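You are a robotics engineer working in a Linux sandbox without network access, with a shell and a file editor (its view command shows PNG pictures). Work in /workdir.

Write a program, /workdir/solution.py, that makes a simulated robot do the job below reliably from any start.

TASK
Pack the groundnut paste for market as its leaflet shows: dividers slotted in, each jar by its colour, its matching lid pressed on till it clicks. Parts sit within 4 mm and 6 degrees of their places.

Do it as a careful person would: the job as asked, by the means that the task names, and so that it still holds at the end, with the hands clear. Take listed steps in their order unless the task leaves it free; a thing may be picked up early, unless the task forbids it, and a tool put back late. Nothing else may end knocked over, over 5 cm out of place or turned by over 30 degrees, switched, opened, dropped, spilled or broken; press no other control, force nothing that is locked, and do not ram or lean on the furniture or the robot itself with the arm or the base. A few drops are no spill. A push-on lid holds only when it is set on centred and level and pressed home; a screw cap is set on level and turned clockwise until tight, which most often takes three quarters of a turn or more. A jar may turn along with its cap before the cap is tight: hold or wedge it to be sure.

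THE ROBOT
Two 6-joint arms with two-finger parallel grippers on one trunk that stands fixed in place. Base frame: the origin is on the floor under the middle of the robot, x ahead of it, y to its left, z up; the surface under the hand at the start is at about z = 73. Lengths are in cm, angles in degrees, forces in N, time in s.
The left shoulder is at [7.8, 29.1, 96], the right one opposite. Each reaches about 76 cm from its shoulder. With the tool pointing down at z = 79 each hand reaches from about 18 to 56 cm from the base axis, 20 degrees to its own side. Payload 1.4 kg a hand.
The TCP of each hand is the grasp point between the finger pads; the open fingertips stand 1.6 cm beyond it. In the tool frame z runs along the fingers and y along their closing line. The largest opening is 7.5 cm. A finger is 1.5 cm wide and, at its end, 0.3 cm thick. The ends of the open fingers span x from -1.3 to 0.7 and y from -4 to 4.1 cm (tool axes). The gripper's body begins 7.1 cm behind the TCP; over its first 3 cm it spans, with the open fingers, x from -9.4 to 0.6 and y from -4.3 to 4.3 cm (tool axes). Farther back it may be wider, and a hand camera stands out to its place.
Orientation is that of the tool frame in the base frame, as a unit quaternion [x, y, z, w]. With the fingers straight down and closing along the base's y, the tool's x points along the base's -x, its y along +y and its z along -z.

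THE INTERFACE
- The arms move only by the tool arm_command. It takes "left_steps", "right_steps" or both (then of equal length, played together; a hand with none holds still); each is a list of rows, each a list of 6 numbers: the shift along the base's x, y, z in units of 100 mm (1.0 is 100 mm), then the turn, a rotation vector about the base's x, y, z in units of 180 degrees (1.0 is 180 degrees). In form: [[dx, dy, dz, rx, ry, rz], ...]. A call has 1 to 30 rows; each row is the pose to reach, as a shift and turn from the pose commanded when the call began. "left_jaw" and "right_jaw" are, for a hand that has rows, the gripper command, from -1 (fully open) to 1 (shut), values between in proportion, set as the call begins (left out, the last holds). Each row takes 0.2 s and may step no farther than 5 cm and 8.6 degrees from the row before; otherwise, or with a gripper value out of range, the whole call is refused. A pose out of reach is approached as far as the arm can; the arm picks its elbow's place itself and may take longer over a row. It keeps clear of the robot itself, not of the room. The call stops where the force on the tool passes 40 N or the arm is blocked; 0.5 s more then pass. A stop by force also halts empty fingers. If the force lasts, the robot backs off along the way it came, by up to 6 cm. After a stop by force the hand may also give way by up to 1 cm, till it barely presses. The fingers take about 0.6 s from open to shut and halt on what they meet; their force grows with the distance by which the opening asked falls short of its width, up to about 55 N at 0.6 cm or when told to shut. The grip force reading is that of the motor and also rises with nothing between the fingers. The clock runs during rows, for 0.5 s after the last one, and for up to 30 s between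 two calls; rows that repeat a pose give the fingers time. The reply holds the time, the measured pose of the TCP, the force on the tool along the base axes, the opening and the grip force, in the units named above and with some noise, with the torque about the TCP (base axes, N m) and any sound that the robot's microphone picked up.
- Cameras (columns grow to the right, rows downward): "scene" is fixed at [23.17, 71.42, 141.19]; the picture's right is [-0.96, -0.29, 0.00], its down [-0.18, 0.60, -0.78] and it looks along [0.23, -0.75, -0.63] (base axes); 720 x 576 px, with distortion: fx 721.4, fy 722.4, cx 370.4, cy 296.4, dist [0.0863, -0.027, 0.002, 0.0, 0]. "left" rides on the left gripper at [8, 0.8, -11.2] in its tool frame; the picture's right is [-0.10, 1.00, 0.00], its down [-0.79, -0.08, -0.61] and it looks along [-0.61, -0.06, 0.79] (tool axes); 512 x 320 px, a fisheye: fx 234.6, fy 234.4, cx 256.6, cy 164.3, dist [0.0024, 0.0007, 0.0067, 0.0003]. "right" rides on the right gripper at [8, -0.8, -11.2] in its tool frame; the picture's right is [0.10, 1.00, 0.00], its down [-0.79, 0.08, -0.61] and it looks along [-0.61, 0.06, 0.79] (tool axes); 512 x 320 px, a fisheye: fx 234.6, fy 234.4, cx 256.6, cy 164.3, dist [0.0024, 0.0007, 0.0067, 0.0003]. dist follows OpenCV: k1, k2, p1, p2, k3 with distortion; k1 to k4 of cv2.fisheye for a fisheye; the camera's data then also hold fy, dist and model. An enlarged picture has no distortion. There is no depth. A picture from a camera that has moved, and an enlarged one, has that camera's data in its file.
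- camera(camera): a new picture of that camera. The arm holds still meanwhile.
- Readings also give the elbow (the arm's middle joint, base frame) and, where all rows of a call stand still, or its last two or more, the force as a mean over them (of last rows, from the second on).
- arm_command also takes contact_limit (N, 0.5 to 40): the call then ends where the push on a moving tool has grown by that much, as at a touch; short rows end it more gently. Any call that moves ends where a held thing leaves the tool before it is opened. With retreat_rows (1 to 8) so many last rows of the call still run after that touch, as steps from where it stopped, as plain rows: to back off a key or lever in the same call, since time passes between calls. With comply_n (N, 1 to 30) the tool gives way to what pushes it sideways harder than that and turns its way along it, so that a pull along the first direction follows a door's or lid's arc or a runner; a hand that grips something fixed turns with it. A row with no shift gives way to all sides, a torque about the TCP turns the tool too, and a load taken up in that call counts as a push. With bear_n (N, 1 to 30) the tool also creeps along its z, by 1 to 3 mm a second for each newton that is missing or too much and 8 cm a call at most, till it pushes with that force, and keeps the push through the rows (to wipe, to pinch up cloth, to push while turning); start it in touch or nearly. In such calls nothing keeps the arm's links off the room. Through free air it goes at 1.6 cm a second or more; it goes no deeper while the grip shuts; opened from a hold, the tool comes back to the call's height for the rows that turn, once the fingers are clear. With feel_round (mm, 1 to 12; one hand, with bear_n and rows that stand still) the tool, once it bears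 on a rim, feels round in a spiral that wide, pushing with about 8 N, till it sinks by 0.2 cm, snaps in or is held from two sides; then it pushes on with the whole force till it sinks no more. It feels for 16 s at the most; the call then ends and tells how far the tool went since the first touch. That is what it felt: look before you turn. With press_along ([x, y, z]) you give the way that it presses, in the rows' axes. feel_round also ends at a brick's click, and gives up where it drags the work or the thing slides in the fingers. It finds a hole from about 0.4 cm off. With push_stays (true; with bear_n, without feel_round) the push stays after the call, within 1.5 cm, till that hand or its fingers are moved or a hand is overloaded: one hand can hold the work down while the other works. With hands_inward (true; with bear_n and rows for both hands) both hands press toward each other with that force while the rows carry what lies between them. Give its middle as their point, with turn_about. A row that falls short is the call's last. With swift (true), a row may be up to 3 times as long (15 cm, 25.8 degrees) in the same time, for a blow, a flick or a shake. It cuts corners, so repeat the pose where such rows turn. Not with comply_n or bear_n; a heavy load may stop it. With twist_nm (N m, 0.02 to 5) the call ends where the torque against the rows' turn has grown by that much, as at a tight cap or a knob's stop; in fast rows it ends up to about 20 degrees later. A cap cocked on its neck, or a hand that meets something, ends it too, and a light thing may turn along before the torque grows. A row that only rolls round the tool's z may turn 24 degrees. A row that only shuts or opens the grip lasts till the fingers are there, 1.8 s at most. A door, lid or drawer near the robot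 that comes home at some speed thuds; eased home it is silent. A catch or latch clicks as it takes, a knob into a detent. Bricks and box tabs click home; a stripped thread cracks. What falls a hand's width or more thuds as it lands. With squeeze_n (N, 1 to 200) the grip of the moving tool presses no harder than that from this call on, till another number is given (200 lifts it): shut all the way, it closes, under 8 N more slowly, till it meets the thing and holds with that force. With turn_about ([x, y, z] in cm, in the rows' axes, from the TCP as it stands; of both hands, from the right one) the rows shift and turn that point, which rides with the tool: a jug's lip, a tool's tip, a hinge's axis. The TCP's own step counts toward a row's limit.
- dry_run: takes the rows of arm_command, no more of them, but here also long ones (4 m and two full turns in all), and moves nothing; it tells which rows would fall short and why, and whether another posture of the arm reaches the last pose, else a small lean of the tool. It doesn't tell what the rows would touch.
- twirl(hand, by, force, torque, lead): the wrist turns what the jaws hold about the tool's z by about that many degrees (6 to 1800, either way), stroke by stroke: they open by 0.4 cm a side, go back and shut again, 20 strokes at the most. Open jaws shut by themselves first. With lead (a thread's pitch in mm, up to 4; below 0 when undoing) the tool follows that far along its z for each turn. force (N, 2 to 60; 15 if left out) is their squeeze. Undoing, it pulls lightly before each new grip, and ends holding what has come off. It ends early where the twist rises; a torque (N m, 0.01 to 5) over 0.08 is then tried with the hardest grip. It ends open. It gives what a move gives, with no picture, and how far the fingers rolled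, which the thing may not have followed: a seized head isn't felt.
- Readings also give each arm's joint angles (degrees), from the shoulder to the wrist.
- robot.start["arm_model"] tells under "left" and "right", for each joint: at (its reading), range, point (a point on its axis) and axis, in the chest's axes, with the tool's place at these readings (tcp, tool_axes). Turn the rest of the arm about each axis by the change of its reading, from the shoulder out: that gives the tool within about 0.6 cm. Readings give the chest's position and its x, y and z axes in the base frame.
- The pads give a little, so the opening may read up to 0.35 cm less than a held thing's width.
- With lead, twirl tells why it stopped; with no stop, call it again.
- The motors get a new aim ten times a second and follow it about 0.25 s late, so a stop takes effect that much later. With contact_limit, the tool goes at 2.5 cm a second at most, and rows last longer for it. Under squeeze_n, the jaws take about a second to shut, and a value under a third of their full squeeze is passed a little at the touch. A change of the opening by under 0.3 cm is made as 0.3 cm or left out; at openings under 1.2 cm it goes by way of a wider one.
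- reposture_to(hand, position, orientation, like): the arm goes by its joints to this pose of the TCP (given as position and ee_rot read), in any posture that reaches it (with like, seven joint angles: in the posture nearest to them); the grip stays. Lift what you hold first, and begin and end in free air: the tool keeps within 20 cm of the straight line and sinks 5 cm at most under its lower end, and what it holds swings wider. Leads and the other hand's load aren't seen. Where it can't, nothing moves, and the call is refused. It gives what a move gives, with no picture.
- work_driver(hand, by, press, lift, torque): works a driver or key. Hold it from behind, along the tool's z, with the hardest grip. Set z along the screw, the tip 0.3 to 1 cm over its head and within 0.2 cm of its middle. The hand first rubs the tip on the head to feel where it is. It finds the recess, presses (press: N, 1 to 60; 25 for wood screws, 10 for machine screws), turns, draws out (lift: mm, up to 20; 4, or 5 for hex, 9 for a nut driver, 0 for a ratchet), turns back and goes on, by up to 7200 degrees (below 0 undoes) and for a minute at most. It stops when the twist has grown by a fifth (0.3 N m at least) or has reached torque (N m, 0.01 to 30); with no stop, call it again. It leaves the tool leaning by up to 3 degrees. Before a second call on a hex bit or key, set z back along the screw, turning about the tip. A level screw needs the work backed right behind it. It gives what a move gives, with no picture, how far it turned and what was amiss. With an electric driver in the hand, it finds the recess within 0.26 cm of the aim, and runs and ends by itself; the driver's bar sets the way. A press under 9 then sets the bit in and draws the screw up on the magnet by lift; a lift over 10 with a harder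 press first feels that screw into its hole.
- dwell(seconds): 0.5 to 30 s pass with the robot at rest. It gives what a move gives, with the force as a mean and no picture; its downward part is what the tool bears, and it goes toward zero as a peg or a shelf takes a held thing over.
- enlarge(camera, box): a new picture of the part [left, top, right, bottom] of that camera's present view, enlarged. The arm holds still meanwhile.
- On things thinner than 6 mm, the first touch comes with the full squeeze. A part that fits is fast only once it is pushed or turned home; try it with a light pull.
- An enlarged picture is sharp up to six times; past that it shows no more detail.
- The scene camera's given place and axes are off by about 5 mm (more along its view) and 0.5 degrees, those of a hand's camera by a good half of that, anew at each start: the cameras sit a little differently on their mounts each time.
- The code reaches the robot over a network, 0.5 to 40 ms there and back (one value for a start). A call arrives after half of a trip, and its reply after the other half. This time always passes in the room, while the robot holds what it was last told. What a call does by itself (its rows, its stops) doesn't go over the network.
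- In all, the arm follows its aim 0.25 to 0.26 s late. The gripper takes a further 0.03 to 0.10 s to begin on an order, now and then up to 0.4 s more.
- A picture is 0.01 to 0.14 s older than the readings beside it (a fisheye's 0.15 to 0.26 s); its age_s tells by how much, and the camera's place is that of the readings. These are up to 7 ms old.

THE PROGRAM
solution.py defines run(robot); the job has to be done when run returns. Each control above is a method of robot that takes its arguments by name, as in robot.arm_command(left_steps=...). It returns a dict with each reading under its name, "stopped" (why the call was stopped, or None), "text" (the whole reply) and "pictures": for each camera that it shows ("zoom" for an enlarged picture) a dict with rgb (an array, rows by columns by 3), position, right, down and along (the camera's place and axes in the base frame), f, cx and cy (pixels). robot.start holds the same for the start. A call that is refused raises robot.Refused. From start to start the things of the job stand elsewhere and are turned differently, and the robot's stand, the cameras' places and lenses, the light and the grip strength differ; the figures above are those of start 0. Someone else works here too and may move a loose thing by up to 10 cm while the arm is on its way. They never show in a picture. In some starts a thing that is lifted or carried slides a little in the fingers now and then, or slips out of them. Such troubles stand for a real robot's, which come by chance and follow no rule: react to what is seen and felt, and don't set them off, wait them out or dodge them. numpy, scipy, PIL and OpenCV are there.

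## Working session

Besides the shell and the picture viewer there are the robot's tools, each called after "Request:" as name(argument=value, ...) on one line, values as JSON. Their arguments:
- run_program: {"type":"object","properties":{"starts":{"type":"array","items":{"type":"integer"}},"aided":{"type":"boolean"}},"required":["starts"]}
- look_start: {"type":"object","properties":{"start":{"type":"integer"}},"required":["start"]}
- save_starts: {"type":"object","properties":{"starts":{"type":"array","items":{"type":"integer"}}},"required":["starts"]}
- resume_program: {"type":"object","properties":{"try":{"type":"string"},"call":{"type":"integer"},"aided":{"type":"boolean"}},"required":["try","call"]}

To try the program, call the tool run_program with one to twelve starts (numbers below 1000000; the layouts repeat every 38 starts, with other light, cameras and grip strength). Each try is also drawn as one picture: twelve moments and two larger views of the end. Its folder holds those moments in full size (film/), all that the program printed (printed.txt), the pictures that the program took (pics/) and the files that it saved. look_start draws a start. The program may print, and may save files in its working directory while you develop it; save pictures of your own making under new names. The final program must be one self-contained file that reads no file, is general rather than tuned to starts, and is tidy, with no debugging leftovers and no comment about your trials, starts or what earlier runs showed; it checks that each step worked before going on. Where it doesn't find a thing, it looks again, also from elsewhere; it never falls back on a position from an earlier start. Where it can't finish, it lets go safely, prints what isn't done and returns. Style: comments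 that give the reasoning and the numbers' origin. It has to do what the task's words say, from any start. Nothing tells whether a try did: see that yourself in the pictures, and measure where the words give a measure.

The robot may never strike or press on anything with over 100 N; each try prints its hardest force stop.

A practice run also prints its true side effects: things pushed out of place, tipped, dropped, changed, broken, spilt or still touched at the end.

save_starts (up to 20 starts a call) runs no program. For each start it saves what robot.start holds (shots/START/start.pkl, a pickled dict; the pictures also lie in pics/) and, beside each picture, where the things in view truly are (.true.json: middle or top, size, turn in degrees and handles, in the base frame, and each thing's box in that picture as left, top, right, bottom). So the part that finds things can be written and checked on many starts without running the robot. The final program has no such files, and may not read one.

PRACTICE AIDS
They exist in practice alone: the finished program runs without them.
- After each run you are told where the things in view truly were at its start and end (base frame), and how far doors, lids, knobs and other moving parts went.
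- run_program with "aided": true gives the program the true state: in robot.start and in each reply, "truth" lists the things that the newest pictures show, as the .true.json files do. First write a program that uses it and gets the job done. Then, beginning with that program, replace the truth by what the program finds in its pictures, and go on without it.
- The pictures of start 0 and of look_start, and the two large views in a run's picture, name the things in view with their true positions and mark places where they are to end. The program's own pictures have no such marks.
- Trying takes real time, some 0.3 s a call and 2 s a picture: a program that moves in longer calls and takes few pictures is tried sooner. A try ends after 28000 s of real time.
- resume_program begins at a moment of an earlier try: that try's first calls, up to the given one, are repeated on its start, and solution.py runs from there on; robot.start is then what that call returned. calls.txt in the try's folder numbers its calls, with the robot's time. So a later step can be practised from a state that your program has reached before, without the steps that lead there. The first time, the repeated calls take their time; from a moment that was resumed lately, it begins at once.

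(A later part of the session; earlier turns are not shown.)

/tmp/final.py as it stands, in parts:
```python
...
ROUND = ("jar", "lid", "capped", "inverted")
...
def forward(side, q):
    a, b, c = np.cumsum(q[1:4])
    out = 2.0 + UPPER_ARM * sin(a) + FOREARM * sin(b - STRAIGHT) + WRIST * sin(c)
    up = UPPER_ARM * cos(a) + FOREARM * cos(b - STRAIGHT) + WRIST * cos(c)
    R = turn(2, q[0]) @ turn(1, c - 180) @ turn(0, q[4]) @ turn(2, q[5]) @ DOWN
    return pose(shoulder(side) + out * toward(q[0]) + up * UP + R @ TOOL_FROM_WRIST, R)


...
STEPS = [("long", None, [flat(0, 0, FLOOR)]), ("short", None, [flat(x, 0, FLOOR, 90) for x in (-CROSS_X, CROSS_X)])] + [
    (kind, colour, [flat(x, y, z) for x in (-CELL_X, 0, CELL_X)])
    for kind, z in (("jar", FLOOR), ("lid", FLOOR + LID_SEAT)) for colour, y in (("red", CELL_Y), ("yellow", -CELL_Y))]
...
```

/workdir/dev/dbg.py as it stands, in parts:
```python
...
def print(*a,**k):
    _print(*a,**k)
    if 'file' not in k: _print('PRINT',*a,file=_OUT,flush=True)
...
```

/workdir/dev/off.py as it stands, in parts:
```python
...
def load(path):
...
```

```bash
cd /workdir/dev; cat > t_sk.py <<'EOF'
import sys,glob,pickle,numpy as np
exec(open('/tmp/final.py').read())
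np.set_printoptions(precision=2,suppress=True,linewidth=200)
seats=[s for x in STEPS for s in x[2]]
R=[]
for d in sorted(glob.glob('/workdir/runs/05[89]_*')+glob.glob('/workdir/runs/062_*')):
    prev=None
    for f in sorted(glob.glob(d+'/L*.pkl'),key=lambda f:int(f.split('/L')[-1][:-4])):
        s=pickle.load(open(f,'rb'))
        if s['who'][0]!='look' or s['who'][1] not in('arrive','lower','enter','stir','centre','stand_in'): continue
        i=0 if s['arm']=='left' else 1
        rest,unsure,mount,gm,h,grip,ho=s['arms'][i]
        if h is None or s['things'][h][0] not in ROUND: continue
        kind=s['things'][h][0];side=1-2*i;off=s['state'][6*i:6*i+6]
        lean=np.degrees(np.arctan2(grip[0,2],-grip[2,2]))
        tool=forward(side,rest+off)
        R.append((d[-12:],s['n'],kind,s['who'][1],ho[1],lean,rest[2]))
import collections
for kind in('jar','lid','capped'):
    for who in('arrive','lower','enter'):
        v=np.array([r[5]-r[4] for r in R if r[2]==kind and r[3]==who and r[0] not in('062_start328','062_start330')])
        if len(v): print(kind,who,len(v),np.percentile(v,[0,1,5,50,95,99,100]))
print('big');last=None
for r in R:
    if (abs(r[5]-r[4])>7 or r[6]<29.5) and (r[0],r[2],r[4])!=last: print(r[:5],round(r[5]-r[4],1),round(r[6],1));last=(r[0],r[2],r[4])
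EOF
python3 t_sk.py; grep -n "ROUND =\|CRATE_X\b.*=\|PINCH =\|def righting\|def gap" -A1 src/10_geom.py src/20_shapes.py | head -30
```

```text
jar arrive 204 [-98.34 -97.56 -82.25 -52.16 -25.12 -24.25 -23.78]
jar lower 451 [-98.64 -98.35 -82.54 -52.37 -25.2  -24.33 -23.84]
jar enter 205 [-98.74 -97.71 -82.83 -52.21 -25.26 -24.37 -23.84]
lid arrive 240 [-100.7   -92.03  -82.42  -50.48  -23.21  -22.85   43.34]
lid lower 503 [-101.61  -97.32  -82.57  -50.23  -22.88  -22.14   43.83]
lid enter 239 [-101.46  -95.86  -82.21  -49.96  -22.54  -21.76   43.71]
capped arrive 4 [-74.26 -74.23 -74.13 -68.8  -53.65 -52.16 -51.79]
capped lower 322 [-89.74 -88.11 -73.79 -38.72 -23.75 -23.61 -23.53]
capped enter 4 [-72.82 -72.77 -72.58 -67.17 -53.81 -52.5  -52.17]
big
('058_start230', 300, 'jar', 'arrive', 26) -52.0 71.7
('058_start230', 332, 'jar', 'arrive', 41) -81.6 89.3
('058_start230', 370, 'jar', 'arrive', 32) -64.0 55.4
('058_start230', 424, 'jar', 'arrive', 49) -98.3 68.5
('058_start230', 464, 'jar', 'arrive', 19) -38.2 83.4
('058_start230', 574, 'lid', 'arrive', 12) -23.5 54.1
('058_start230', 615, 'lid', 'arrive', 19) -38.1 61.9
('058_start230', 711, 'lid', 'arrive', 12) -23.4 84.2
('058_start230', 774, 'lid', 'arrive', 19) -37.5 52.6
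('058_start230', 815, 'lid', 'arrive', 12) -23.5 75.6
('058_start230', 862, 'capped', 'centre', 19) -38.1 80.0
('058_start230', 935, 'capped', 'centre', 12) -24.3 71.3
('058_start241', 260, 'jar', 'arrive', 37) -74.0 40.0
('058_start241', 294, 'jar', 'arrive', 32) -64.3 48.2
('058_start241', 339, 'jar', 'arrive', 26) -52.6 50.0
('058_start241', 387, 'jar', 'arrive', 37) -73.9 73.4
('058_start241', 424, 'jar', 'arrive', 19) -38.7 50.9
('058_start241', 513, 'lid', 'arrive', 37) -74.4 48.9
('058_start241', 574, 'lid', 'arrive', 32) -62.9 51.4
('058_start241', 612, 'lid', 'arrive', 26) -51.1 53.9
('058_start241', 807, 'lid', 'arrive', 12) -23.1 52.6
('058_start241', 862, 'capped', 'centre', 32) -63.6 61.9
('058_start241', 899, 'capped', 'centre', 26) -51.3 65.2
('058_start241', 924, 'capped', 'centre', 19) -37.3 62.9
('058_start241', 961, 'capped', 'centre', 12) -23.6 64.9
('058_start241', 1002, 'capped', 'centre', 19) -37.7 61.1
('058_start241', 1043, 'capped', 'centre', 26) -52.0 55.4
('058_start243', 301, 'jar', 'arrive', 32) -64.0 44.2
('058_start243', 346, 'jar', 'arrive', 37) -73.4 44.8
('058_start243', 391, 'jar', 'arrive', 19) -38.1 50.1
('058_start243', 437, 'jar', 'arrive', 41) -81.7 35.8
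('058_start243', 478, 'jar', 'arrive', 32) -64.1 41.6
('058_start243', 520, 'jar', 'arrive', 19) -38.7 60.2
('058_start243', 571, 'lid', 'arrive', 32) -63.7 55.2
('058_start243', 607, 'lid', 'arrive', 26) -52.1 52.2
('058_start243', 644, 'lid', 'arrive', 19) -37.6 51.2
('058_start243', 715, 'lid', 'arrive', 41) -82.4 49.1
('058_start243', 803, 'lid', 'arrive', 26) -50.1 46.3
('058_start243', 840, 'lid', 'arrive', 19) -36.7 61.9
('058_start243', 886, 'capped', 'centre', 26) -52.0 67.9
('058_start243', 910, 'capped', 'centre', 19) -37.8 69.1
('058_start243', 932, 'capped', 'centre', 41) -82.5 58.1
('058_start243', 956, 'capped', 'centre', 26) -51.8 56.1
('058_start243', 995, 'capped', 'centre', 32) -63.6 63.9
('058_start243', 1048, 'capped', 'centre', 26) -52.3 70.8
('058_start243', 1077, 'capped', 'centre', 41) -81.8 53.9
('058_start243', 1119, 'capped', 'centre', 26) -51.8 68.1
('058_start243', 1151, 'capped', 'centre', 19) -37.5 69.9
('058_start246', 338, 'jar', 'arrive', 32) -63.6 35.2
('058_start246', 375, 'jar', 'arrive', 26) -52.5 54.1
('058_start246', 488, 'jar', 'arrive', 19) -38.2 75.9
('058_start246', 606, 'lid', 'arrive', 32) -63.1 37.8
('058_start246', 646, 'lid', 'arrive', 26) -49.8 41.4
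('058_start246', 714, 'lid', 'arrive', 19) -37.4 43.0
('058_start246', 916, 'lid', 'arrive', 26) -51.1 45.1
('058_start246', 962, 'capped', 'centre', 32) -64.6 59.3
('058_start246', 987, 'capped', 'centre', 19) -38.7 58.6
('058_start246', 1011, 'capped', 'centre', 12) -23.8 62.1
('058_start250', 228, 'jar', 'arrive', 19) -37.6 73.0
('058_start250', 259, 'jar', 'arrive', 12) -24.0 83.2
('058_start250', 296, 'jar', 'arrive', 19) -38.1 56.8
('058_start250', 463, 'lid', 'arrive', 12) -22.9 82.5
('058_start250', 501, 'lid', 'arrive', 26) -50.7 94.8
('058_start250', 539, 'lid', 'arrive', 19) -36.7 77.0
('058_start250', 665, 'lid', 'arrive', -22) 43.3 77.2
('058_start250', 709, 'capped', 'centre', 19) -38.1 101.8
('058_start250', 755, 'capped', 'centre', 12) -23.6 94.3
('058_start252', 289, 'jar', 'arrive', 41) -81.7 45.4
('058_start252', 332, 'jar', 'arrive', 26) -52.8 42.2
('058_start252', 365, 'jar', 'arrive', 19) -38.2 65.6
('058_start252', 411, 'jar', 'arrive', 37) -73.7 40.3
('058_start252', 448, 'jar', 'arrive', 26) -52.7 41.5
('058_start252', 480, 'jar', 'arrive', 19) -38.8 68.5
('058_start252', 528, 'lid', 'arrive', 32) -64.2 40.1
('058_start252', 567, 'lid', 'arrive', 26) -50.5 49.8
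('058_start252', 658, 'lid', 'arrive', 37) -72.9 44.1
('058_start252', 779, 'lid', 'arrive', 26) -51.6 48.0
('058_start252', 817, 'lid', 'arrive', 12) -23.2 55.2
('058_start252', 872, 'capped', 'centre', 32) -63.9 50.6
('058_start252', 897, 'capped', 'centre', 26) -51.6 57.1
('058_start252', 923, 'capped', 'centre', 12) -23.6 66.0
('058_start252', 948, 'capped', 'centre', 37) -73.8 55.2
('058_start252', 968, 'capped', 'centre', 12) -23.7 67.6
('058_start253', 341, 'jar', 'arrive', 41) -81.6 38.0
('058_start253', 377, 'jar', 'arrive', 32) -64.8 43.7
('058_start253', 414, 'jar', 'arrive', 26) -53.0 44.4
('058_start253', 460, 'jar', 'arrive', 49) -97.8 90.9
('058_start253', 498, 'jar', 'arrive', 19) -39.2 50.2
('058_start253', 583, 'lid', 'arrive', 41) -82.4 49.6
('058_start253', 621, 'lid', 'arrive', 26) -51.8 39.5
('058_start253', 659, 'lid', 'arrive', 19) -37.6 57.2
('058_start253', 738, 'lid', 'arrive', 26) -50.7 37.5
('058_start253', 776, 'lid', 'arrive', 32) -64.1 53.6
('058_start253', 814, 'lid', 'arrive', 19) -38.0 57.6
('058_start253', 861, 'capped', 'centre', 19) -37.5 72.7
('058_start253', 891, 'capped', 'centre', 26) -51.5 56.9
('058_start253', 915, 'capped', 'centre', 12) -24.2 65.5
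('058_start254', 443, 'jar', 'arrive', 41) -81.4 36.5
('058_start254', 543, 'jar', 'arrive', 32) -63.9 38.4
('058_start254', 596, 'jar', 'arrive', 26) -52.1 40.1
('058_start254', 806, 'lid', 'arrive', 41) -82.5 53.1
('058_start254', 843, 'lid', 'arrive', 45) -89.5 53.1
('058_start254', 901, 'lid', 'arrive', 32) -63.8 51.2
('058_start254', 979, 'lid', 'arrive', 26) -51.1 47.6
('058_start254', 1158, 'capped', 'centre', 41) -82.4 51.8
('058_start254', 1180, 'capped', 'centre', 26) -51.5 56.6
('058_start254', 1209, 'capped', 'centre', 32) -64.0 66.2
('058_start254', 1231, 'capped', 'centre', 26) -51.4 65.0
('058_start259', 395, 'jar', 'arrive', 32) -63.3 35.0
('058_start259', 428, 'jar', 'arrive', 26) -53.1 53.0
('058_start259', 511, 'jar', 'arrive', 19) -38.4 72.9
('058_start259', 544, 'jar', 'arrive', 12) -25.1 41.9
('058_start259', 662, 'jar', 'arrive', 19) -38.6 48.0
('058_start259', 709, 'lid', 'arrive', 32) -64.0 43.0
('058_start259', 764, 'lid', 'arrive', 26) -50.6 51.7
('058_start259', 955, 'lid', 'arrive', 12) -23.5 59.9
('058_start259', 1019, 'lid', 'arrive', 19) -37.6 64.1
('058_start259', 1069, 'capped', 'centre', 26) -52.1 67.5
('058_start259', 1115, 'capped', 'centre', 19) -38.1 80.3
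('058_start259', 1140, 'capped', 'centre', 12) -23.8 59.3
('058_start261', 318, 'jar', 'arrive', 37) -73.9 41.5
('058_start261', 355, 'jar', 'arrive', 32) -64.5 55.5
('058_start261', 392, 'jar', 'arrive', 26) -52.7 59.6
('058_start261', 438, 'jar', 'arrive', 41) -81.2 81.7
('058_start261', 475, 'jar', 'arrive', 19) -38.7 60.2
('058_start261', 554, 'lid', 'arrive', 32) -64.0 43.6
('058_start261', 657, 'lid', 'arrive', 26) -50.6 45.4
('058_start261', 695, 'lid', 'arrive', 19) -36.6 45.4
('058_start261', 746, 'lid', 'arrive', 26) -51.7 37.9
('058_start261', 801, 'lid', 'arrive', 19) -36.2 60.0
('058_start261', 863, 'lid', 'arrive', 12) -23.8 66.2
('058_start261', 913, 'capped', 'centre', 32) -64.2 52.7
('058_start261', 1066, 'capped', 'centre', 26) -51.6 59.7
('058_start261', 1094, 'capped', 'centre', 19) -38.1 56.0
('058_start261', 1127, 'capped', 'centre', 12) -23.9 57.8
('058_start261', 1148, 'capped', 'centre', 19) -38.2 86.8
('058_start261', 1213, 'capped', 'centre', 26) -51.5 66.6
('058_start261', 1289, 'capped', 'centre', 37) -74.4 63.3
('058_start264', 237, 'jar', 'arrive', 32) -63.7 50.1
('058_start264', 304, 'jar', 'arrive', 26) -51.7 55.5
('058_start264', 349, 'jar', 'arrive', 41) -82.3 55.0
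('058_start264', 403, 'jar', 'arrive', 45) -90.3 72.8
('058_start264', 445, 'jar', 'arrive', 19) -38.4 57.8
('058_start264', 483, 'jar', 'arrive', 26) -52.6 54.1
('058_start264', 561, 'lid', 'arrive', 26) -52.4 46.3
('058_start264', 637, 'lid', 'arrive', 19) -38.2 51.1
('058_start264', 708, 'lid', 'arrive', 12) -23.9 52.7
('058_start264', 764, 'lid', 'arrive', 19) -37.8 47.9
('058_start264', 847, 'capped', 'centre', 26) -51.8 63.5
('058_start264', 938, 'capped', 'centre', 12) -24.0 65.7
('058_start264', 973, 'capped', 'centre', 19) -37.6 72.2
('058_start265', 199, 'jar', 'arrive', 37) -73.6 79.9
('058_start265', 237, 'jar', 'arrive', 19) -38.7 68.1
('058_start265', 426, 'lid', 'arrive', 19) -37.9 45.0
('058_start265', 464, 'lid', 'arrive', 26) -51.8 40.0
('058_start265', 502, 'lid', 'arrive', 12) -23.1 74.2
('058_start265', 552, 'lid', 'arrive', 19) -37.2 71.4
('058_start265', 591, 'lid', 'arrive', 26) -50.1 101.9
('058_start265', 644, 'lid', 'lower', -3) 7.1 76.9
('058_start265', 686, 'capped', 'centre', 19) -38.5 61.7
('058_start265', 710, 'capped', 'centre', 12) -23.7 67.3
('059_start266', 198, 'jar', 'arrive', 32) -63.2 32.2
('059_start266', 235, 'jar', 'arrive', 26) -52.8 46.5
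('059_start266', 271, 'jar', 'arrive', 19) -38.4 44.5
('059_start266', 320, 'jar', 'arrive', 26) -52.5 58.3
('059_start266', 360, 'jar', 'arrive', 19) -38.9 78.2
('059_start266', 441, 'lid', 'arrive', 26) -51.3 56.0
('059_start266', 478, 'lid', 'arrive', 32) -64.2 53.2
('059_start266', 520, 'lid', 'arrive', 19) -36.4 40.6
('059_start266', 570, 'lid', 'arrive', 12) -23.4 52.5
('059_start266', 611, 'lid', 'arrive', 19) -37.5 50.3
('059_start266', 653, 'lid', 'arrive', 26) -51.5 45.6
('059_start266', 700, 'capped', 'centre', 26) -52.4 63.7
('059_start266', 742, 'capped', 'centre', 19) -37.9 59.8
('059_start268', 239, 'jar', 'arrive', 37) -73.6 47.8
('059_start268', 324, 'jar', 'arrive', 26) -52.5 37.9
('059_start268', 410, 'jar', 'arrive', 19) -38.8 67.2
('059_start268', 453, 'jar', 'arrive', 26) -52.2 31.5
('059_start268', 522, 'jar', 'arrive', 19) -38.6 58.0
('059_start268', 567, 'lid', 'arrive', 37) -73.9 50.6
('059_start268', 605, 'lid', 'arrive', 26) -51.7 36.7
('059_start268', 756, 'lid', 'arrive', 19) -37.4 58.1
('059_start268', 794, 'lid', 'arrive', 12) -23.2 54.4
('059_start268', 845, 'capped', 'centre', 26) -52.1 61.4
('059_start268', 893, 'capped', 'centre', 19) -38.5 66.8
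('059_start268', 955, 'capped', 'centre', 26) -51.6 51.1
('059_start269', 202, 'jar', 'arrive', 19) -37.7 50.5
('059_start269', 238, 'jar', 'arrive', 26) -52.6 54.5
('059_start269', 357, 'jar', 'arrive', 12) -25.3 60.7
('059_start269', 391, 'jar', 'arrive', 19) -39.0 62.0
('059_start269', 437, 'lid', 'arrive', 19) -36.4 53.5
('059_start269', 476, 'lid', 'arrive', 26) -51.7 38.5
('059_start269', 517, 'lid', 'arrive', 19) -37.5 44.6
('059_start269', 587, 'lid', 'arrive', 12) -23.7 72.8
('059_start269', 630, 'lid', 'arrive', 19) -37.6 51.9
('059_start269', 668, 'lid', 'arrive', 12) -23.9 57.6
('059_start269', 721, 'capped', 'centre', 19) -38.8 55.3
('059_start270', 193, 'jar', 'arrive', 19) -38.0 78.5
('059_start270', 226, 'jar', 'arrive', 12) -25.1 60.2
('059_start270', 307, 'jar', 'arrive', 19) -38.4 102.5
('059_start270', 372, 'jar', 'arrive', 12) -24.9 73.5
('059_start270', 442, 'lid', 'arrive', 12) -23.0 69.3
('059_start270', 481, 'lid', 'arrive', 26) -51.4 48.4
('059_start270', 520, 'lid', 'arrive', 12) -23.1 59.4
('059_start270', 607, 'lid', 'arrive', 32) -64.0 67.8
('059_start270', 646, 'lid', 'arrive', 19) -32.7 48.6
('059_start270', 709, 'capped', 'centre', 12) -24.2 76.6
('059_start270', 733, 'capped', 'centre', 19) -38.0 70.7
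('059_start270', 795, 'capped', 'centre', 12) -23.9 82.3
('059_start273', 289, 'jar', 'arrive', 32) -64.5 55.1
('059_start273', 325, 'jar', 'arrive', 26) -52.4 66.2
('059_start273', 363, 'jar', 'arrive', 19) -38.2 41.3
('059_start273', 442, 'jar', 'arrive', 26) -52.5 61.1
('059_start273', 487, 'jar', 'arrive', 37) -74.2 61.5
('059_start273', 557, 'lid', 'arrive', 26) -50.9 45.6
('059_start273', 598, 'lid', 'arrive', 19) -36.9 42.2
('059_start273', 689, 'lid', 'arrive', 26) -50.6 79.9
('059_start273', 729, 'lid', 'arrive', 19) -37.5 80.5
('059_start273', 767, 'lid', 'arrive', 12) -23.7 78.0
('059_start273', 819, 'capped', 'centre', 26) -52.9 61.9
('059_start273', 847, 'capped', 'centre', 19) -37.9 63.1
('059_start274', 197, 'jar', 'arrive', 19) -37.5 71.6
('059_start274', 266, 'jar', 'arrive', 12) -24.6 84.9
('059_start274', 384, 'jar', 'arrive', 19) -38.1 111.9
('059_start274', 431, 'lid', 'arrive', 26) -51.7 55.4
('059_start274', 499, 'lid', 'arrive', 12) -23.2 75.1
('059_start274', 586, 'lid', 'arrive', 19) -36.0 92.8
('059_start274', 624, 'lid', 'arrive', 26) -52.2 59.2
('059_start274', 714, 'capped', 'centre', 12) -23.9 69.1
('059_start274', 832, 'capped', 'centre', 19) -38.6 102.3
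('059_start275', 330, 'jar', 'arrive', 19) -38.6 40.9
('059_start275', 368, 'jar', 'arrive', 26) -52.3 40.1
('059_start275', 505, 'jar', 'arrive', 41) -82.5 106.7
('059_start275', 546, 'jar', 'arrive', 12) -23.8 44.6
('059_start275', 584, 'jar', 'arrive', 19) -38.8 43.7
('059_start275', 638, 'lid', 'arrive', 19) -37.1 44.2
('059_start275', 698, 'lid', 'arrive', 32) -64.4 56.8
('059_start275', 747, 'lid', 'arrive', 26) -51.2 57.8
('059_start275', 821, 'lid', 'arrive', 12) -22.8 63.2
('059_start275', 862, 'lid', 'arrive', 19) -37.9 45.7
('059_start275', 917, 'lid', 'arrive', 12) -23.8 58.6
('059_start275', 997, 'capped', 'centre', 19) -38.2 55.6
('059_start275', 1025, 'capped', 'centre', 26) -51.8 55.3
('059_start275', 1074, 'capped', 'centre', 19) -37.7 83.0
('059_start275', 1120, 'capped', 'centre', 12) -23.5 67.4
('059_start281', 286, 'jar', 'arrive', 32) -64.3 45.7
('059_start281', 327, 'jar', 'arrive', 37) -73.6 47.2
('059_start281', 369, 'jar', 'arrive', 19) -38.1 50.6
('059_start281', 417, 'jar', 'arrive', 41) -81.2 29.8
('059_start281', 455, 'jar', 'arrive', 32) -64.5 41.3
('059_start281', 492, 'jar', 'arrive', 19) -38.8 58.2
('059_start281', 538, 'lid', 'arrive', 32) -64.2 46.5
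('059_start281', 602, 'lid', 'arrive', 26) -52.6 58.1
('059_start281', 640, 'lid', 'arrive', 19) -37.3 47.9
('059_start281', 692, 'lid', 'arrive', 41) -82.6 45.6
('059_start281', 867, 'lid', 'arrive', 26) -50.5 34.3
('059_start281', 924, 'lid', 'arrive', 19) -37.0 55.6
('059_start281', 974, 'capped', 'centre', 32) -64.0 61.4
('059_start281', 999, 'capped', 'centre', 19) -38.6 66.0
('059_start281', 1028, 'capped', 'centre', 41) -82.8 50.3
('059_start281', 1054, 'capped', 'centre', 32) -64.3 58.9
('059_start290', 320, 'jar', 'arrive', 37) -73.8 40.7
('059_start290', 387, 'jar', 'arrive', 19) -38.6 56.9
('059_start290', 432, 'jar', 'arrive', 41) -81.8 31.8
('059_start290', 469, 'jar', 'arrive', 32) -63.3 52.8
('059_start290', 502, 'jar', 'arrive', 19) -38.9 55.6
('059_start290', 552, 'lid', 'arrive', 37) -74.6 44.9
('059_start290', 590, 'lid', 'arrive', 26) -50.5 33.9
('059_start290', 684, 'lid', 'arrive', 49) -98.7 46.6
('059_start290', 784, 'lid', 'arrive', 32) -63.7 44.1
('059_start290', 824, 'lid', 'arrive', 19) -37.2 57.2
('059_start290', 870, 'capped', 'centre', 37) -74.5 52.9
('059_start290', 895, 'capped', 'centre', 32) -64.0 59.7
('059_start290', 974, 'capped', 'centre', 37) -73.7 52.3
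('059_start291', 305, 'jar', 'arrive', 41) -81.2 32.5
('059_start291', 338, 'jar', 'arrive', 32) -63.3 51.5
('059_start291', 426, 'jar', 'arrive', 45) -90.2 79.6
('059_start291', 463, 'jar', 'arrive', 26) -52.8 61.4
('059_start291', 496, 'jar', 'arrive', 19) -38.5 60.2
('059_start291', 542, 'lid', 'arrive', 37) -74.2 40.6
('059_start291', 580, 'lid', 'arrive', 26) -52.1 46.7
('059_start291', 619, 'lid', 'arrive', 19) -37.7 58.4
('059_start291', 692, 'lid', 'arrive', 26) -51.0 34.4
('059_start291', 793, 'lid', 'arrive', 12) -24.0 51.5
('059_start291', 837, 'capped', 'centre', 12) -23.6 62.1
('059_start291', 867, 'capped', 'centre', 32) -64.4 64.4
('059_start291', 887, 'capped', 'centre', 26) -51.8 67.8
('059_start291', 916, 'capped', 'centre', 19) -38.4 67.2
('059_start291', 954, 'capped', 'centre', 26) -52.4 61.3
('059_start297', 305, 'jar', 'arrive', 26) -52.5 36.4
('059_start297', 351, 'jar', 'arrive', 19) -39.3 52.5
('059_start297', 389, 'jar', 'arrive', 26) -52.6 52.3
('059_start297', 435, 'jar', 'arrive', 41) -81.4 112.6
('059_start297', 476, 'jar', 'arrive', 12) -24.8 59.6
('059_start297', 509, 'jar', 'arrive', 19) -38.6 62.1
('059_start297', 555, 'lid', 'arrive', 19) -36.6 50.1
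('059_start297', 644, 'lid', 'arrive', 26) -50.7 53.1
('059_start297', 763, 'lid', 'arrive', 12) -23.7 72.5
('059_start297', 802, 'lid', 'arrive', 26) -51.7 48.4
('059_start297', 839, 'lid', 'arrive', 19) -38.0 50.3
('059_start297', 887, 'capped', 'centre', 19) -38.4 67.2
('059_start297', 907, 'capped', 'centre', 26) -51.9 70.3
('059_start297', 960, 'capped', 'centre', 19) -37.7 66.5
('059_start299', 324, 'jar', 'arrive', 37) -73.4 44.2
('059_start299', 363, 'jar', 'arrive', 26) -52.3 37.8
('059_start299', 403, 'jar', 'arrive', 19) -38.7 40.2
('059_start299', 448, 'jar', 'arrive', 41) -81.5 79.9
('059_start299', 484, 'jar', 'arrive', 19) -39.1 55.7
('059_start299', 569, 'lid', 'arrive', 45) -90.0 53.8
('059_start299', 610, 'lid', 'arrive', 32) -63.0 54.2
('059_start299', 676, 'lid', 'arrive', 26) -51.7 60.2
('059_start299', 821, 'lid', 'arrive', 19) -36.8 50.1
('059_start299', 866, 'lid', 'arrive', 12) -23.6 53.6
('059_start299', 914, 'capped', 'centre', 37) -74.3 51.6
('059_start299', 1119, 'capped', 'centre', 19) -38.0 61.2
('059_start299', 1181, 'capped', 'centre', 32) -64.2 65.5
('059_start299', 1209, 'capped', 'centre', 19) -38.1 54.3
('062_start306', 271, 'jar', 'arrive', 45) -90.2 58.7
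('062_start306', 339, 'jar', 'arrive', 37) -73.6 73.6
('062_start306', 376, 'jar', 'arrive', 26) -52.5 43.6
('062_start306', 425, 'jar', 'arrive', 19) -39.1 76.1
('062_start306', 485, 'jar', 'arrive', 12) -24.9 54.8
('062_start306', 528, 'jar', 'arrive', 26) -52.6 43.3
('062_start306', 575, 'lid', 'arrive', 41) -82.2 51.4
('062_start306', 613, 'lid', 'arrive', 19) -37.5 42.7
('062_start306', 651, 'lid', 'arrive', 26) -51.0 50.5
('062_start306', 701, 'lid', 'arrive', 12) -23.4 63.9
('062_start306', 796, 'lid', 'arrive', 19) -37.2 52.2
('062_start306', 845, 'capped', 'centre', 32) -64.3 64.4
('062_start306', 873, 'capped', 'centre', 19) -37.8 84.9
('062_start306', 939, 'capped', 'centre', 26) -51.5 64.1
('062_start306', 984, 'capped', 'centre', 19) -38.2 61.0
('062_start311', 292, 'jar', 'arrive', 37) -73.3 57.5
('062_start311', 326, 'jar', 'arrive', 26) -51.9 48.7
('062_start311', 390, 'jar', 'arrive', 19) -38.3 49.2
('062_start311', 436, 'jar', 'arrive', 26) -52.0 49.3
('062_start311', 468, 'jar', 'arrive', 37) -73.8 53.3
('062_start311', 502, 'jar', 'arrive', 19) -37.4 80.1
('062_start311', 548, 'lid', 'arrive', 26) -51.1 35.7
('062_start311', 645, 'lid', 'arrive', 19) -37.8 49.6
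('062_start311', 733, 'lid', 'arrive', 26) -51.4 49.1
('062_start311', 771, 'lid', 'arrive', 12) -23.7 69.2
('062_start311', 818, 'capped', 'centre', 32) -63.8 64.5
('062_start311', 839, 'capped', 'centre', 26) -51.9 64.5
('062_start311', 860, 'capped', 'centre', 19) -38.1 60.2
('062_start311', 957, 'capped', 'centre', 32) -64.5 65.4
('062_start313', 246, 'jar', 'arrive', 26) -51.7 58.1
('062_start313', 412, 'jar', 'arrive', 19) -38.8 74.5
('062_start313', 452, 'jar', 'arrive', 12) -24.7 42.0
('062_start313', 490, 'jar', 'arrive', 37) -73.2 79.8
('062_start313', 537, 'lid', 'arrive', 19) -37.7 43.0
('062_start313', 601, 'lid', 'arrive', 26) -50.9 44.1
('062_start313', 656, 'lid', 'arrive', 32) -63.4 51.1
('062_start313', 749, 'lid', 'arrive', 12) -24.1 60.7
('062_start313', 788, 'lid', 'arrive', 19) -38.0 47.8
('062_start313', 865, 'lid', 'arrive', 12) -23.9 52.3
('062_start313', 916, 'lid', 'arrive', 19) -40.6 71.1
('062_start313', 976, 'capped', 'centre', 26) -51.9 64.1
('062_start313', 1031, 'capped', 'centre', 32) -64.4 62.1
('062_start313', 1052, 'capped', 'centre', 19) -37.6 65.1
('062_start313', 1112, 'capped', 'centre', 26) -52.1 64.9
('062_start317', 234, 'jar', 'arrive', 37) -74.3 54.4
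('062_start317', 274, 'jar', 'arrive', 26) -52.8 45.1
('062_start317', 312, 'jar', 'arrive', 19) -39.3 44.8
('062_start317', 358, 'jar', 'arrive', 37) -73.1 81.3
('062_start317', 399, 'jar', 'arrive', 19) -38.4 62.9
('062_start317', 482, 'lid', 'arrive', 32) -63.1 40.4
('062_start317', 536, 'lid', 'arrive', 26) -50.8 48.2
('062_start317', 610, 'lid', 'arrive', 19) -37.6 45.0
('062_start317', 682, 'lid', 'arrive', 26) -55.0 62.3
('062_start317', 746, 'lid', 'arrive', 19) -37.1 61.6
('062_start317', 859, 'capped', 'centre', 32) -64.5 51.8
('062_start317', 884, 'capped', 'centre', 26) -52.2 56.6
('062_start317', 904, 'capped', 'centre', 19) -37.7 58.9
('062_start317', 929, 'capped', 'centre', 26) -51.6 67.1
('062_start317', 949, 'capped', 'centre', 19) -38.0 83.3
('062_start319', 311, 'jar', 'arrive', 32) -63.8 39.0
('062_start319', 345, 'jar', 'arrive', 26) -52.3 48.1
('062_start319', 383, 'jar', 'arrive', 19) -38.1 42.6
('062_start319', 435, 'jar', 'arrive', 45) -89.5 33.4
('062_start319', 469, 'jar', 'arrive', 32) -64.3 49.8
('062_start319', 502, 'jar', 'arrive', 19) -38.9 48.2
('062_start319', 548, 'lid', 'arrive', 32) -63.1 43.2
('062_start319', 585, 'lid', 'arrive', 26) -51.2 53.9
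('062_start319', 631, 'lid', 'arrive', 19) -37.7 52.3
('062_start319', 681, 'lid', 'arrive', 45) -89.5 46.4
('062_start319', 768, 'lid', 'arrive', 32) -63.5 47.9
('062_start319', 822, 'lid', 'arrive', 19) -38.0 46.6
('062_start319', 886, 'capped', 'centre', 37) -74.1 58.1
('062_start319', 906, 'capped', 'centre', 26) -51.8 70.9
('062_start319', 937, 'capped', 'centre', 37) -74.4 54.7
('062_start322', 288, 'jar', 'arrive', 32) -63.8 46.3
('062_start322', 325, 'jar', 'arrive', 19) -38.2 39.5
('062_start322', 370, 'jar', 'arrive', 26) -51.5 44.0
('062_start322', 418, 'jar', 'arrive', 19) -38.2 79.7
('062_start322', 564, 'lid', 'arrive', 32) -64.4 42.7
('062_start322', 605, 'lid', 'arrive', 26) -51.7 56.9
('062_start322', 666, 'lid', 'arrive', 19) -37.4 46.9
('062_start322', 725, 'lid', 'arrive', 26) -51.5 55.9
('062_start322', 796, 'lid', 'arrive', 12) -23.0 56.6
('062_start322', 884, 'lid', 'arrive', 19) -37.0 88.1
('062_start322', 966, 'capped', 'centre', 32) -64.1 59.6
('062_start322', 991, 'capped', 'centre', 26) -52.1 55.8
('062_start322', 1027, 'capped', 'centre', 19) -38.2 65.9
('062_start322', 1048, 'capped', 'centre', 12) -24.0 60.9
('062_start322', 1081, 'capped', 'centre', 26) -51.9 63.9
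('062_start328', 334, 'jar', 'arrive', 32) -64.1 31.7
('062_start328', 378, 'jar', 'arrive', 45) -89.4 67.9
('062_start328', 510, 'jar', 'arrive', 19) -37.5 47.7
('062_start329', 365, 'jar', 'arrive', 45) -89.6 42.4
('062_start329', 409, 'jar', 'arrive', 32) -63.2 51.5
('062_start329', 496, 'jar', 'arrive', 49) -98.2 82.4
('062_start329', 536, 'jar', 'arrive', 26) -53.1 54.2
('062_start329', 569, 'jar', 'arrive', 19) -38.9 59.7
('062_start329', 615, 'lid', 'arrive', 37) -74.3 45.8
('062_start329', 652, 'lid', 'arrive', 26) -52.0 47.3
('062_start329', 690, 'lid', 'arrive', 12) -23.5 53.7
('062_start329', 771, 'lid', 'arrive', 32) -64.8 51.4
('062_start329', 812, 'lid', 'arrive', 26) -51.9 49.3
('062_start329', 852, 'lid', 'arrive', 12) -24.2 49.7
('062_start329', 920, 'capped', 'centre', 45) -89.7 52.3
('062_start329', 949, 'capped', 'centre', 32) -63.6 60.5
('062_start329', 982, 'capped', 'centre', 19) -38.2 66.0
('062_start329', 1009, 'capped', 'centre', 26) -51.7 55.5
('062_start329', 1034, 'capped', 'centre', 19) -38.4 60.3
('062_start330', 474, 'jar', 'arrive', 57) -114.4 41.4
('062_start330', 515, 'jar', 'arrive', 37) -73.3 33.0
('062_start330', 549, 'jar', 'arrive', 32) -64.1 54.5
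('062_start330', 595, 'jar', 'arrive', 41) -81.3 43.4
('062_start330', 641, 'jar', 'arrive', 32) -64.5 54.2
('062_start330', 681, 'jar', 'arrive', 19) -38.6 49.1
('062_start330', 728, 'lid', 'arrive', 45) -90.1 44.7
('062_start330', 790, 'lid', 'arrive', 37) -73.7 36.4
('062_start330', 1101, 'lid', 'arrive', 49) -97.5 50.2
('062_start335', 275, 'jar', 'arrive', 32) -63.9 51.1
('062_start335', 336, 'jar', 'arrive', 19) -38.6 49.4
('062_start335', 373, 'jar', 'arrive', 26) -52.4 52.3
('062_start335', 421, 'jar', 'arrive', 41) -81.9 111.4
('062_start335', 453, 'jar', 'arrive', 19) -39.0 56.4
('062_start335', 535, 'lid', 'arrive', 32) -62.4 54.7
('062_start335', 596, 'lid', 'arrive', 26) -51.4 59.1
('062_start335', 636, 'lid', 'arrive', 19) -37.3 50.8
('062_start335', 722, 'lid', 'arrive', 26) -50.3 42.8
('062_start335', 782, 'lid', 'arrive', 12) -23.3 72.4
('062_start335', 848, 'capped', 'centre', 37) -73.8 58.1
('062_start335', 866, 'capped', 'centre', 32) -64.3 64.0
('062_start335', 894, 'capped', 'centre', 26) -52.0 65.5
('062_start335', 959, 'capped', 'centre', 32) -64.7 65.3
('062_start335', 980, 'capped', 'centre', 19) -37.5 70.0
('062_start337', 307, 'jar', 'arrive', 32) -63.1 32.0
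('062_start337', 341, 'jar', 'arrive', 26) -52.6 54.5
('062_start337', 375, 'jar', 'arrive', 19) -38.8 56.4
('062_start337', 510, 'jar', 'arrive', 26) -51.5 94.3
('062_start337', 563, 'lid', 'arrive', 32) -62.4 47.6
('062_start337', 648, 'lid', 'arrive', 26) -50.6 52.9
('062_start337', 695, 'lid', 'arrive', 19) -37.6 56.1
('062_start337', 747, 'lid', 'arrive', 26) -51.0 48.2
('062_start337', 785, 'lid', 'arrive', 19) -37.1 67.3
('062_start337', 849, 'lid', 'arrive', 12) -23.3 69.6
('062_start337', 927, 'capped', 'centre', 45) -89.5 57.6
('062_start337', 947, 'capped', 'centre', 32) -63.3 61.0
('062_start337', 971, 'capped', 'centre', 26) -51.6 68.3
('062_start337', 991, 'capped', 'centre', 19) -37.9 70.5
('062_start340', 222, 'jar', 'arrive', 41) -82.2 43.2
('062_start340', 282, 'jar', 'arrive', 26) -51.3 38.3
('062_start340', 316, 'jar', 'arrive', 32) -64.1 48.0
('062_start340', 368, 'jar', 'arrive', 45) -90.2 68.5
('062_start340', 406, 'jar', 'arrive', 26) -52.9 47.4
('062_start340', 439, 'jar', 'arrive', 19) -38.8 54.5
('062_start340', 485, 'lid', 'arrive', 26) -51.1 34.8
('062_start340', 521, 'lid', 'arrive', 37) -74.1 54.0
('062_start340', 559, 'lid', 'arrive', 26) -50.8 53.5
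('062_start340', 610, 'lid', 'arrive', 12) -23.3 52.8
('062_start340', 650, 'lid', 'arrive', 19) -37.4 55.4
('062_start340', 780, 'capped', 'centre', 32) -64.0 61.7
('062_start340', 805, 'capped', 'centre', 26) -51.8 62.3
('062_start340', 834, 'capped', 'centre', 19) -37.6 81.9
src/10_geom.py:93:def gap(A, B):
src/10_geom.py-94-    """Distance and angle between two poses."""
--
src/10_geom.py:103:def righting(axis):
src/10_geom.py-104-    """The smallest rotation that sets this axis upright."""
--
src/20_shapes.py:8:CRATE_X, CRATE_Y, RIM = 10.7, 7.4, 4.6
src/20_shapes.py-9-WALL, LINER, FLOOR, SLOT = 0.6, 0.5, 0.8, 0.8
--
src/20_shapes.py:95:ROUND = ("jar", "lid", "capped", "inverted")
src/20_shapes.py-96-UPSET = ("fallen", "inverted")
--
src/20_shapes.py:128:PINCH = (0.0, 0.0, 0.8)     # where the pads meet what they hold
src/20_shapes.py-129-FINGERS = {side: finger_shape(side, "dark") for side in (-1, 1)}
```

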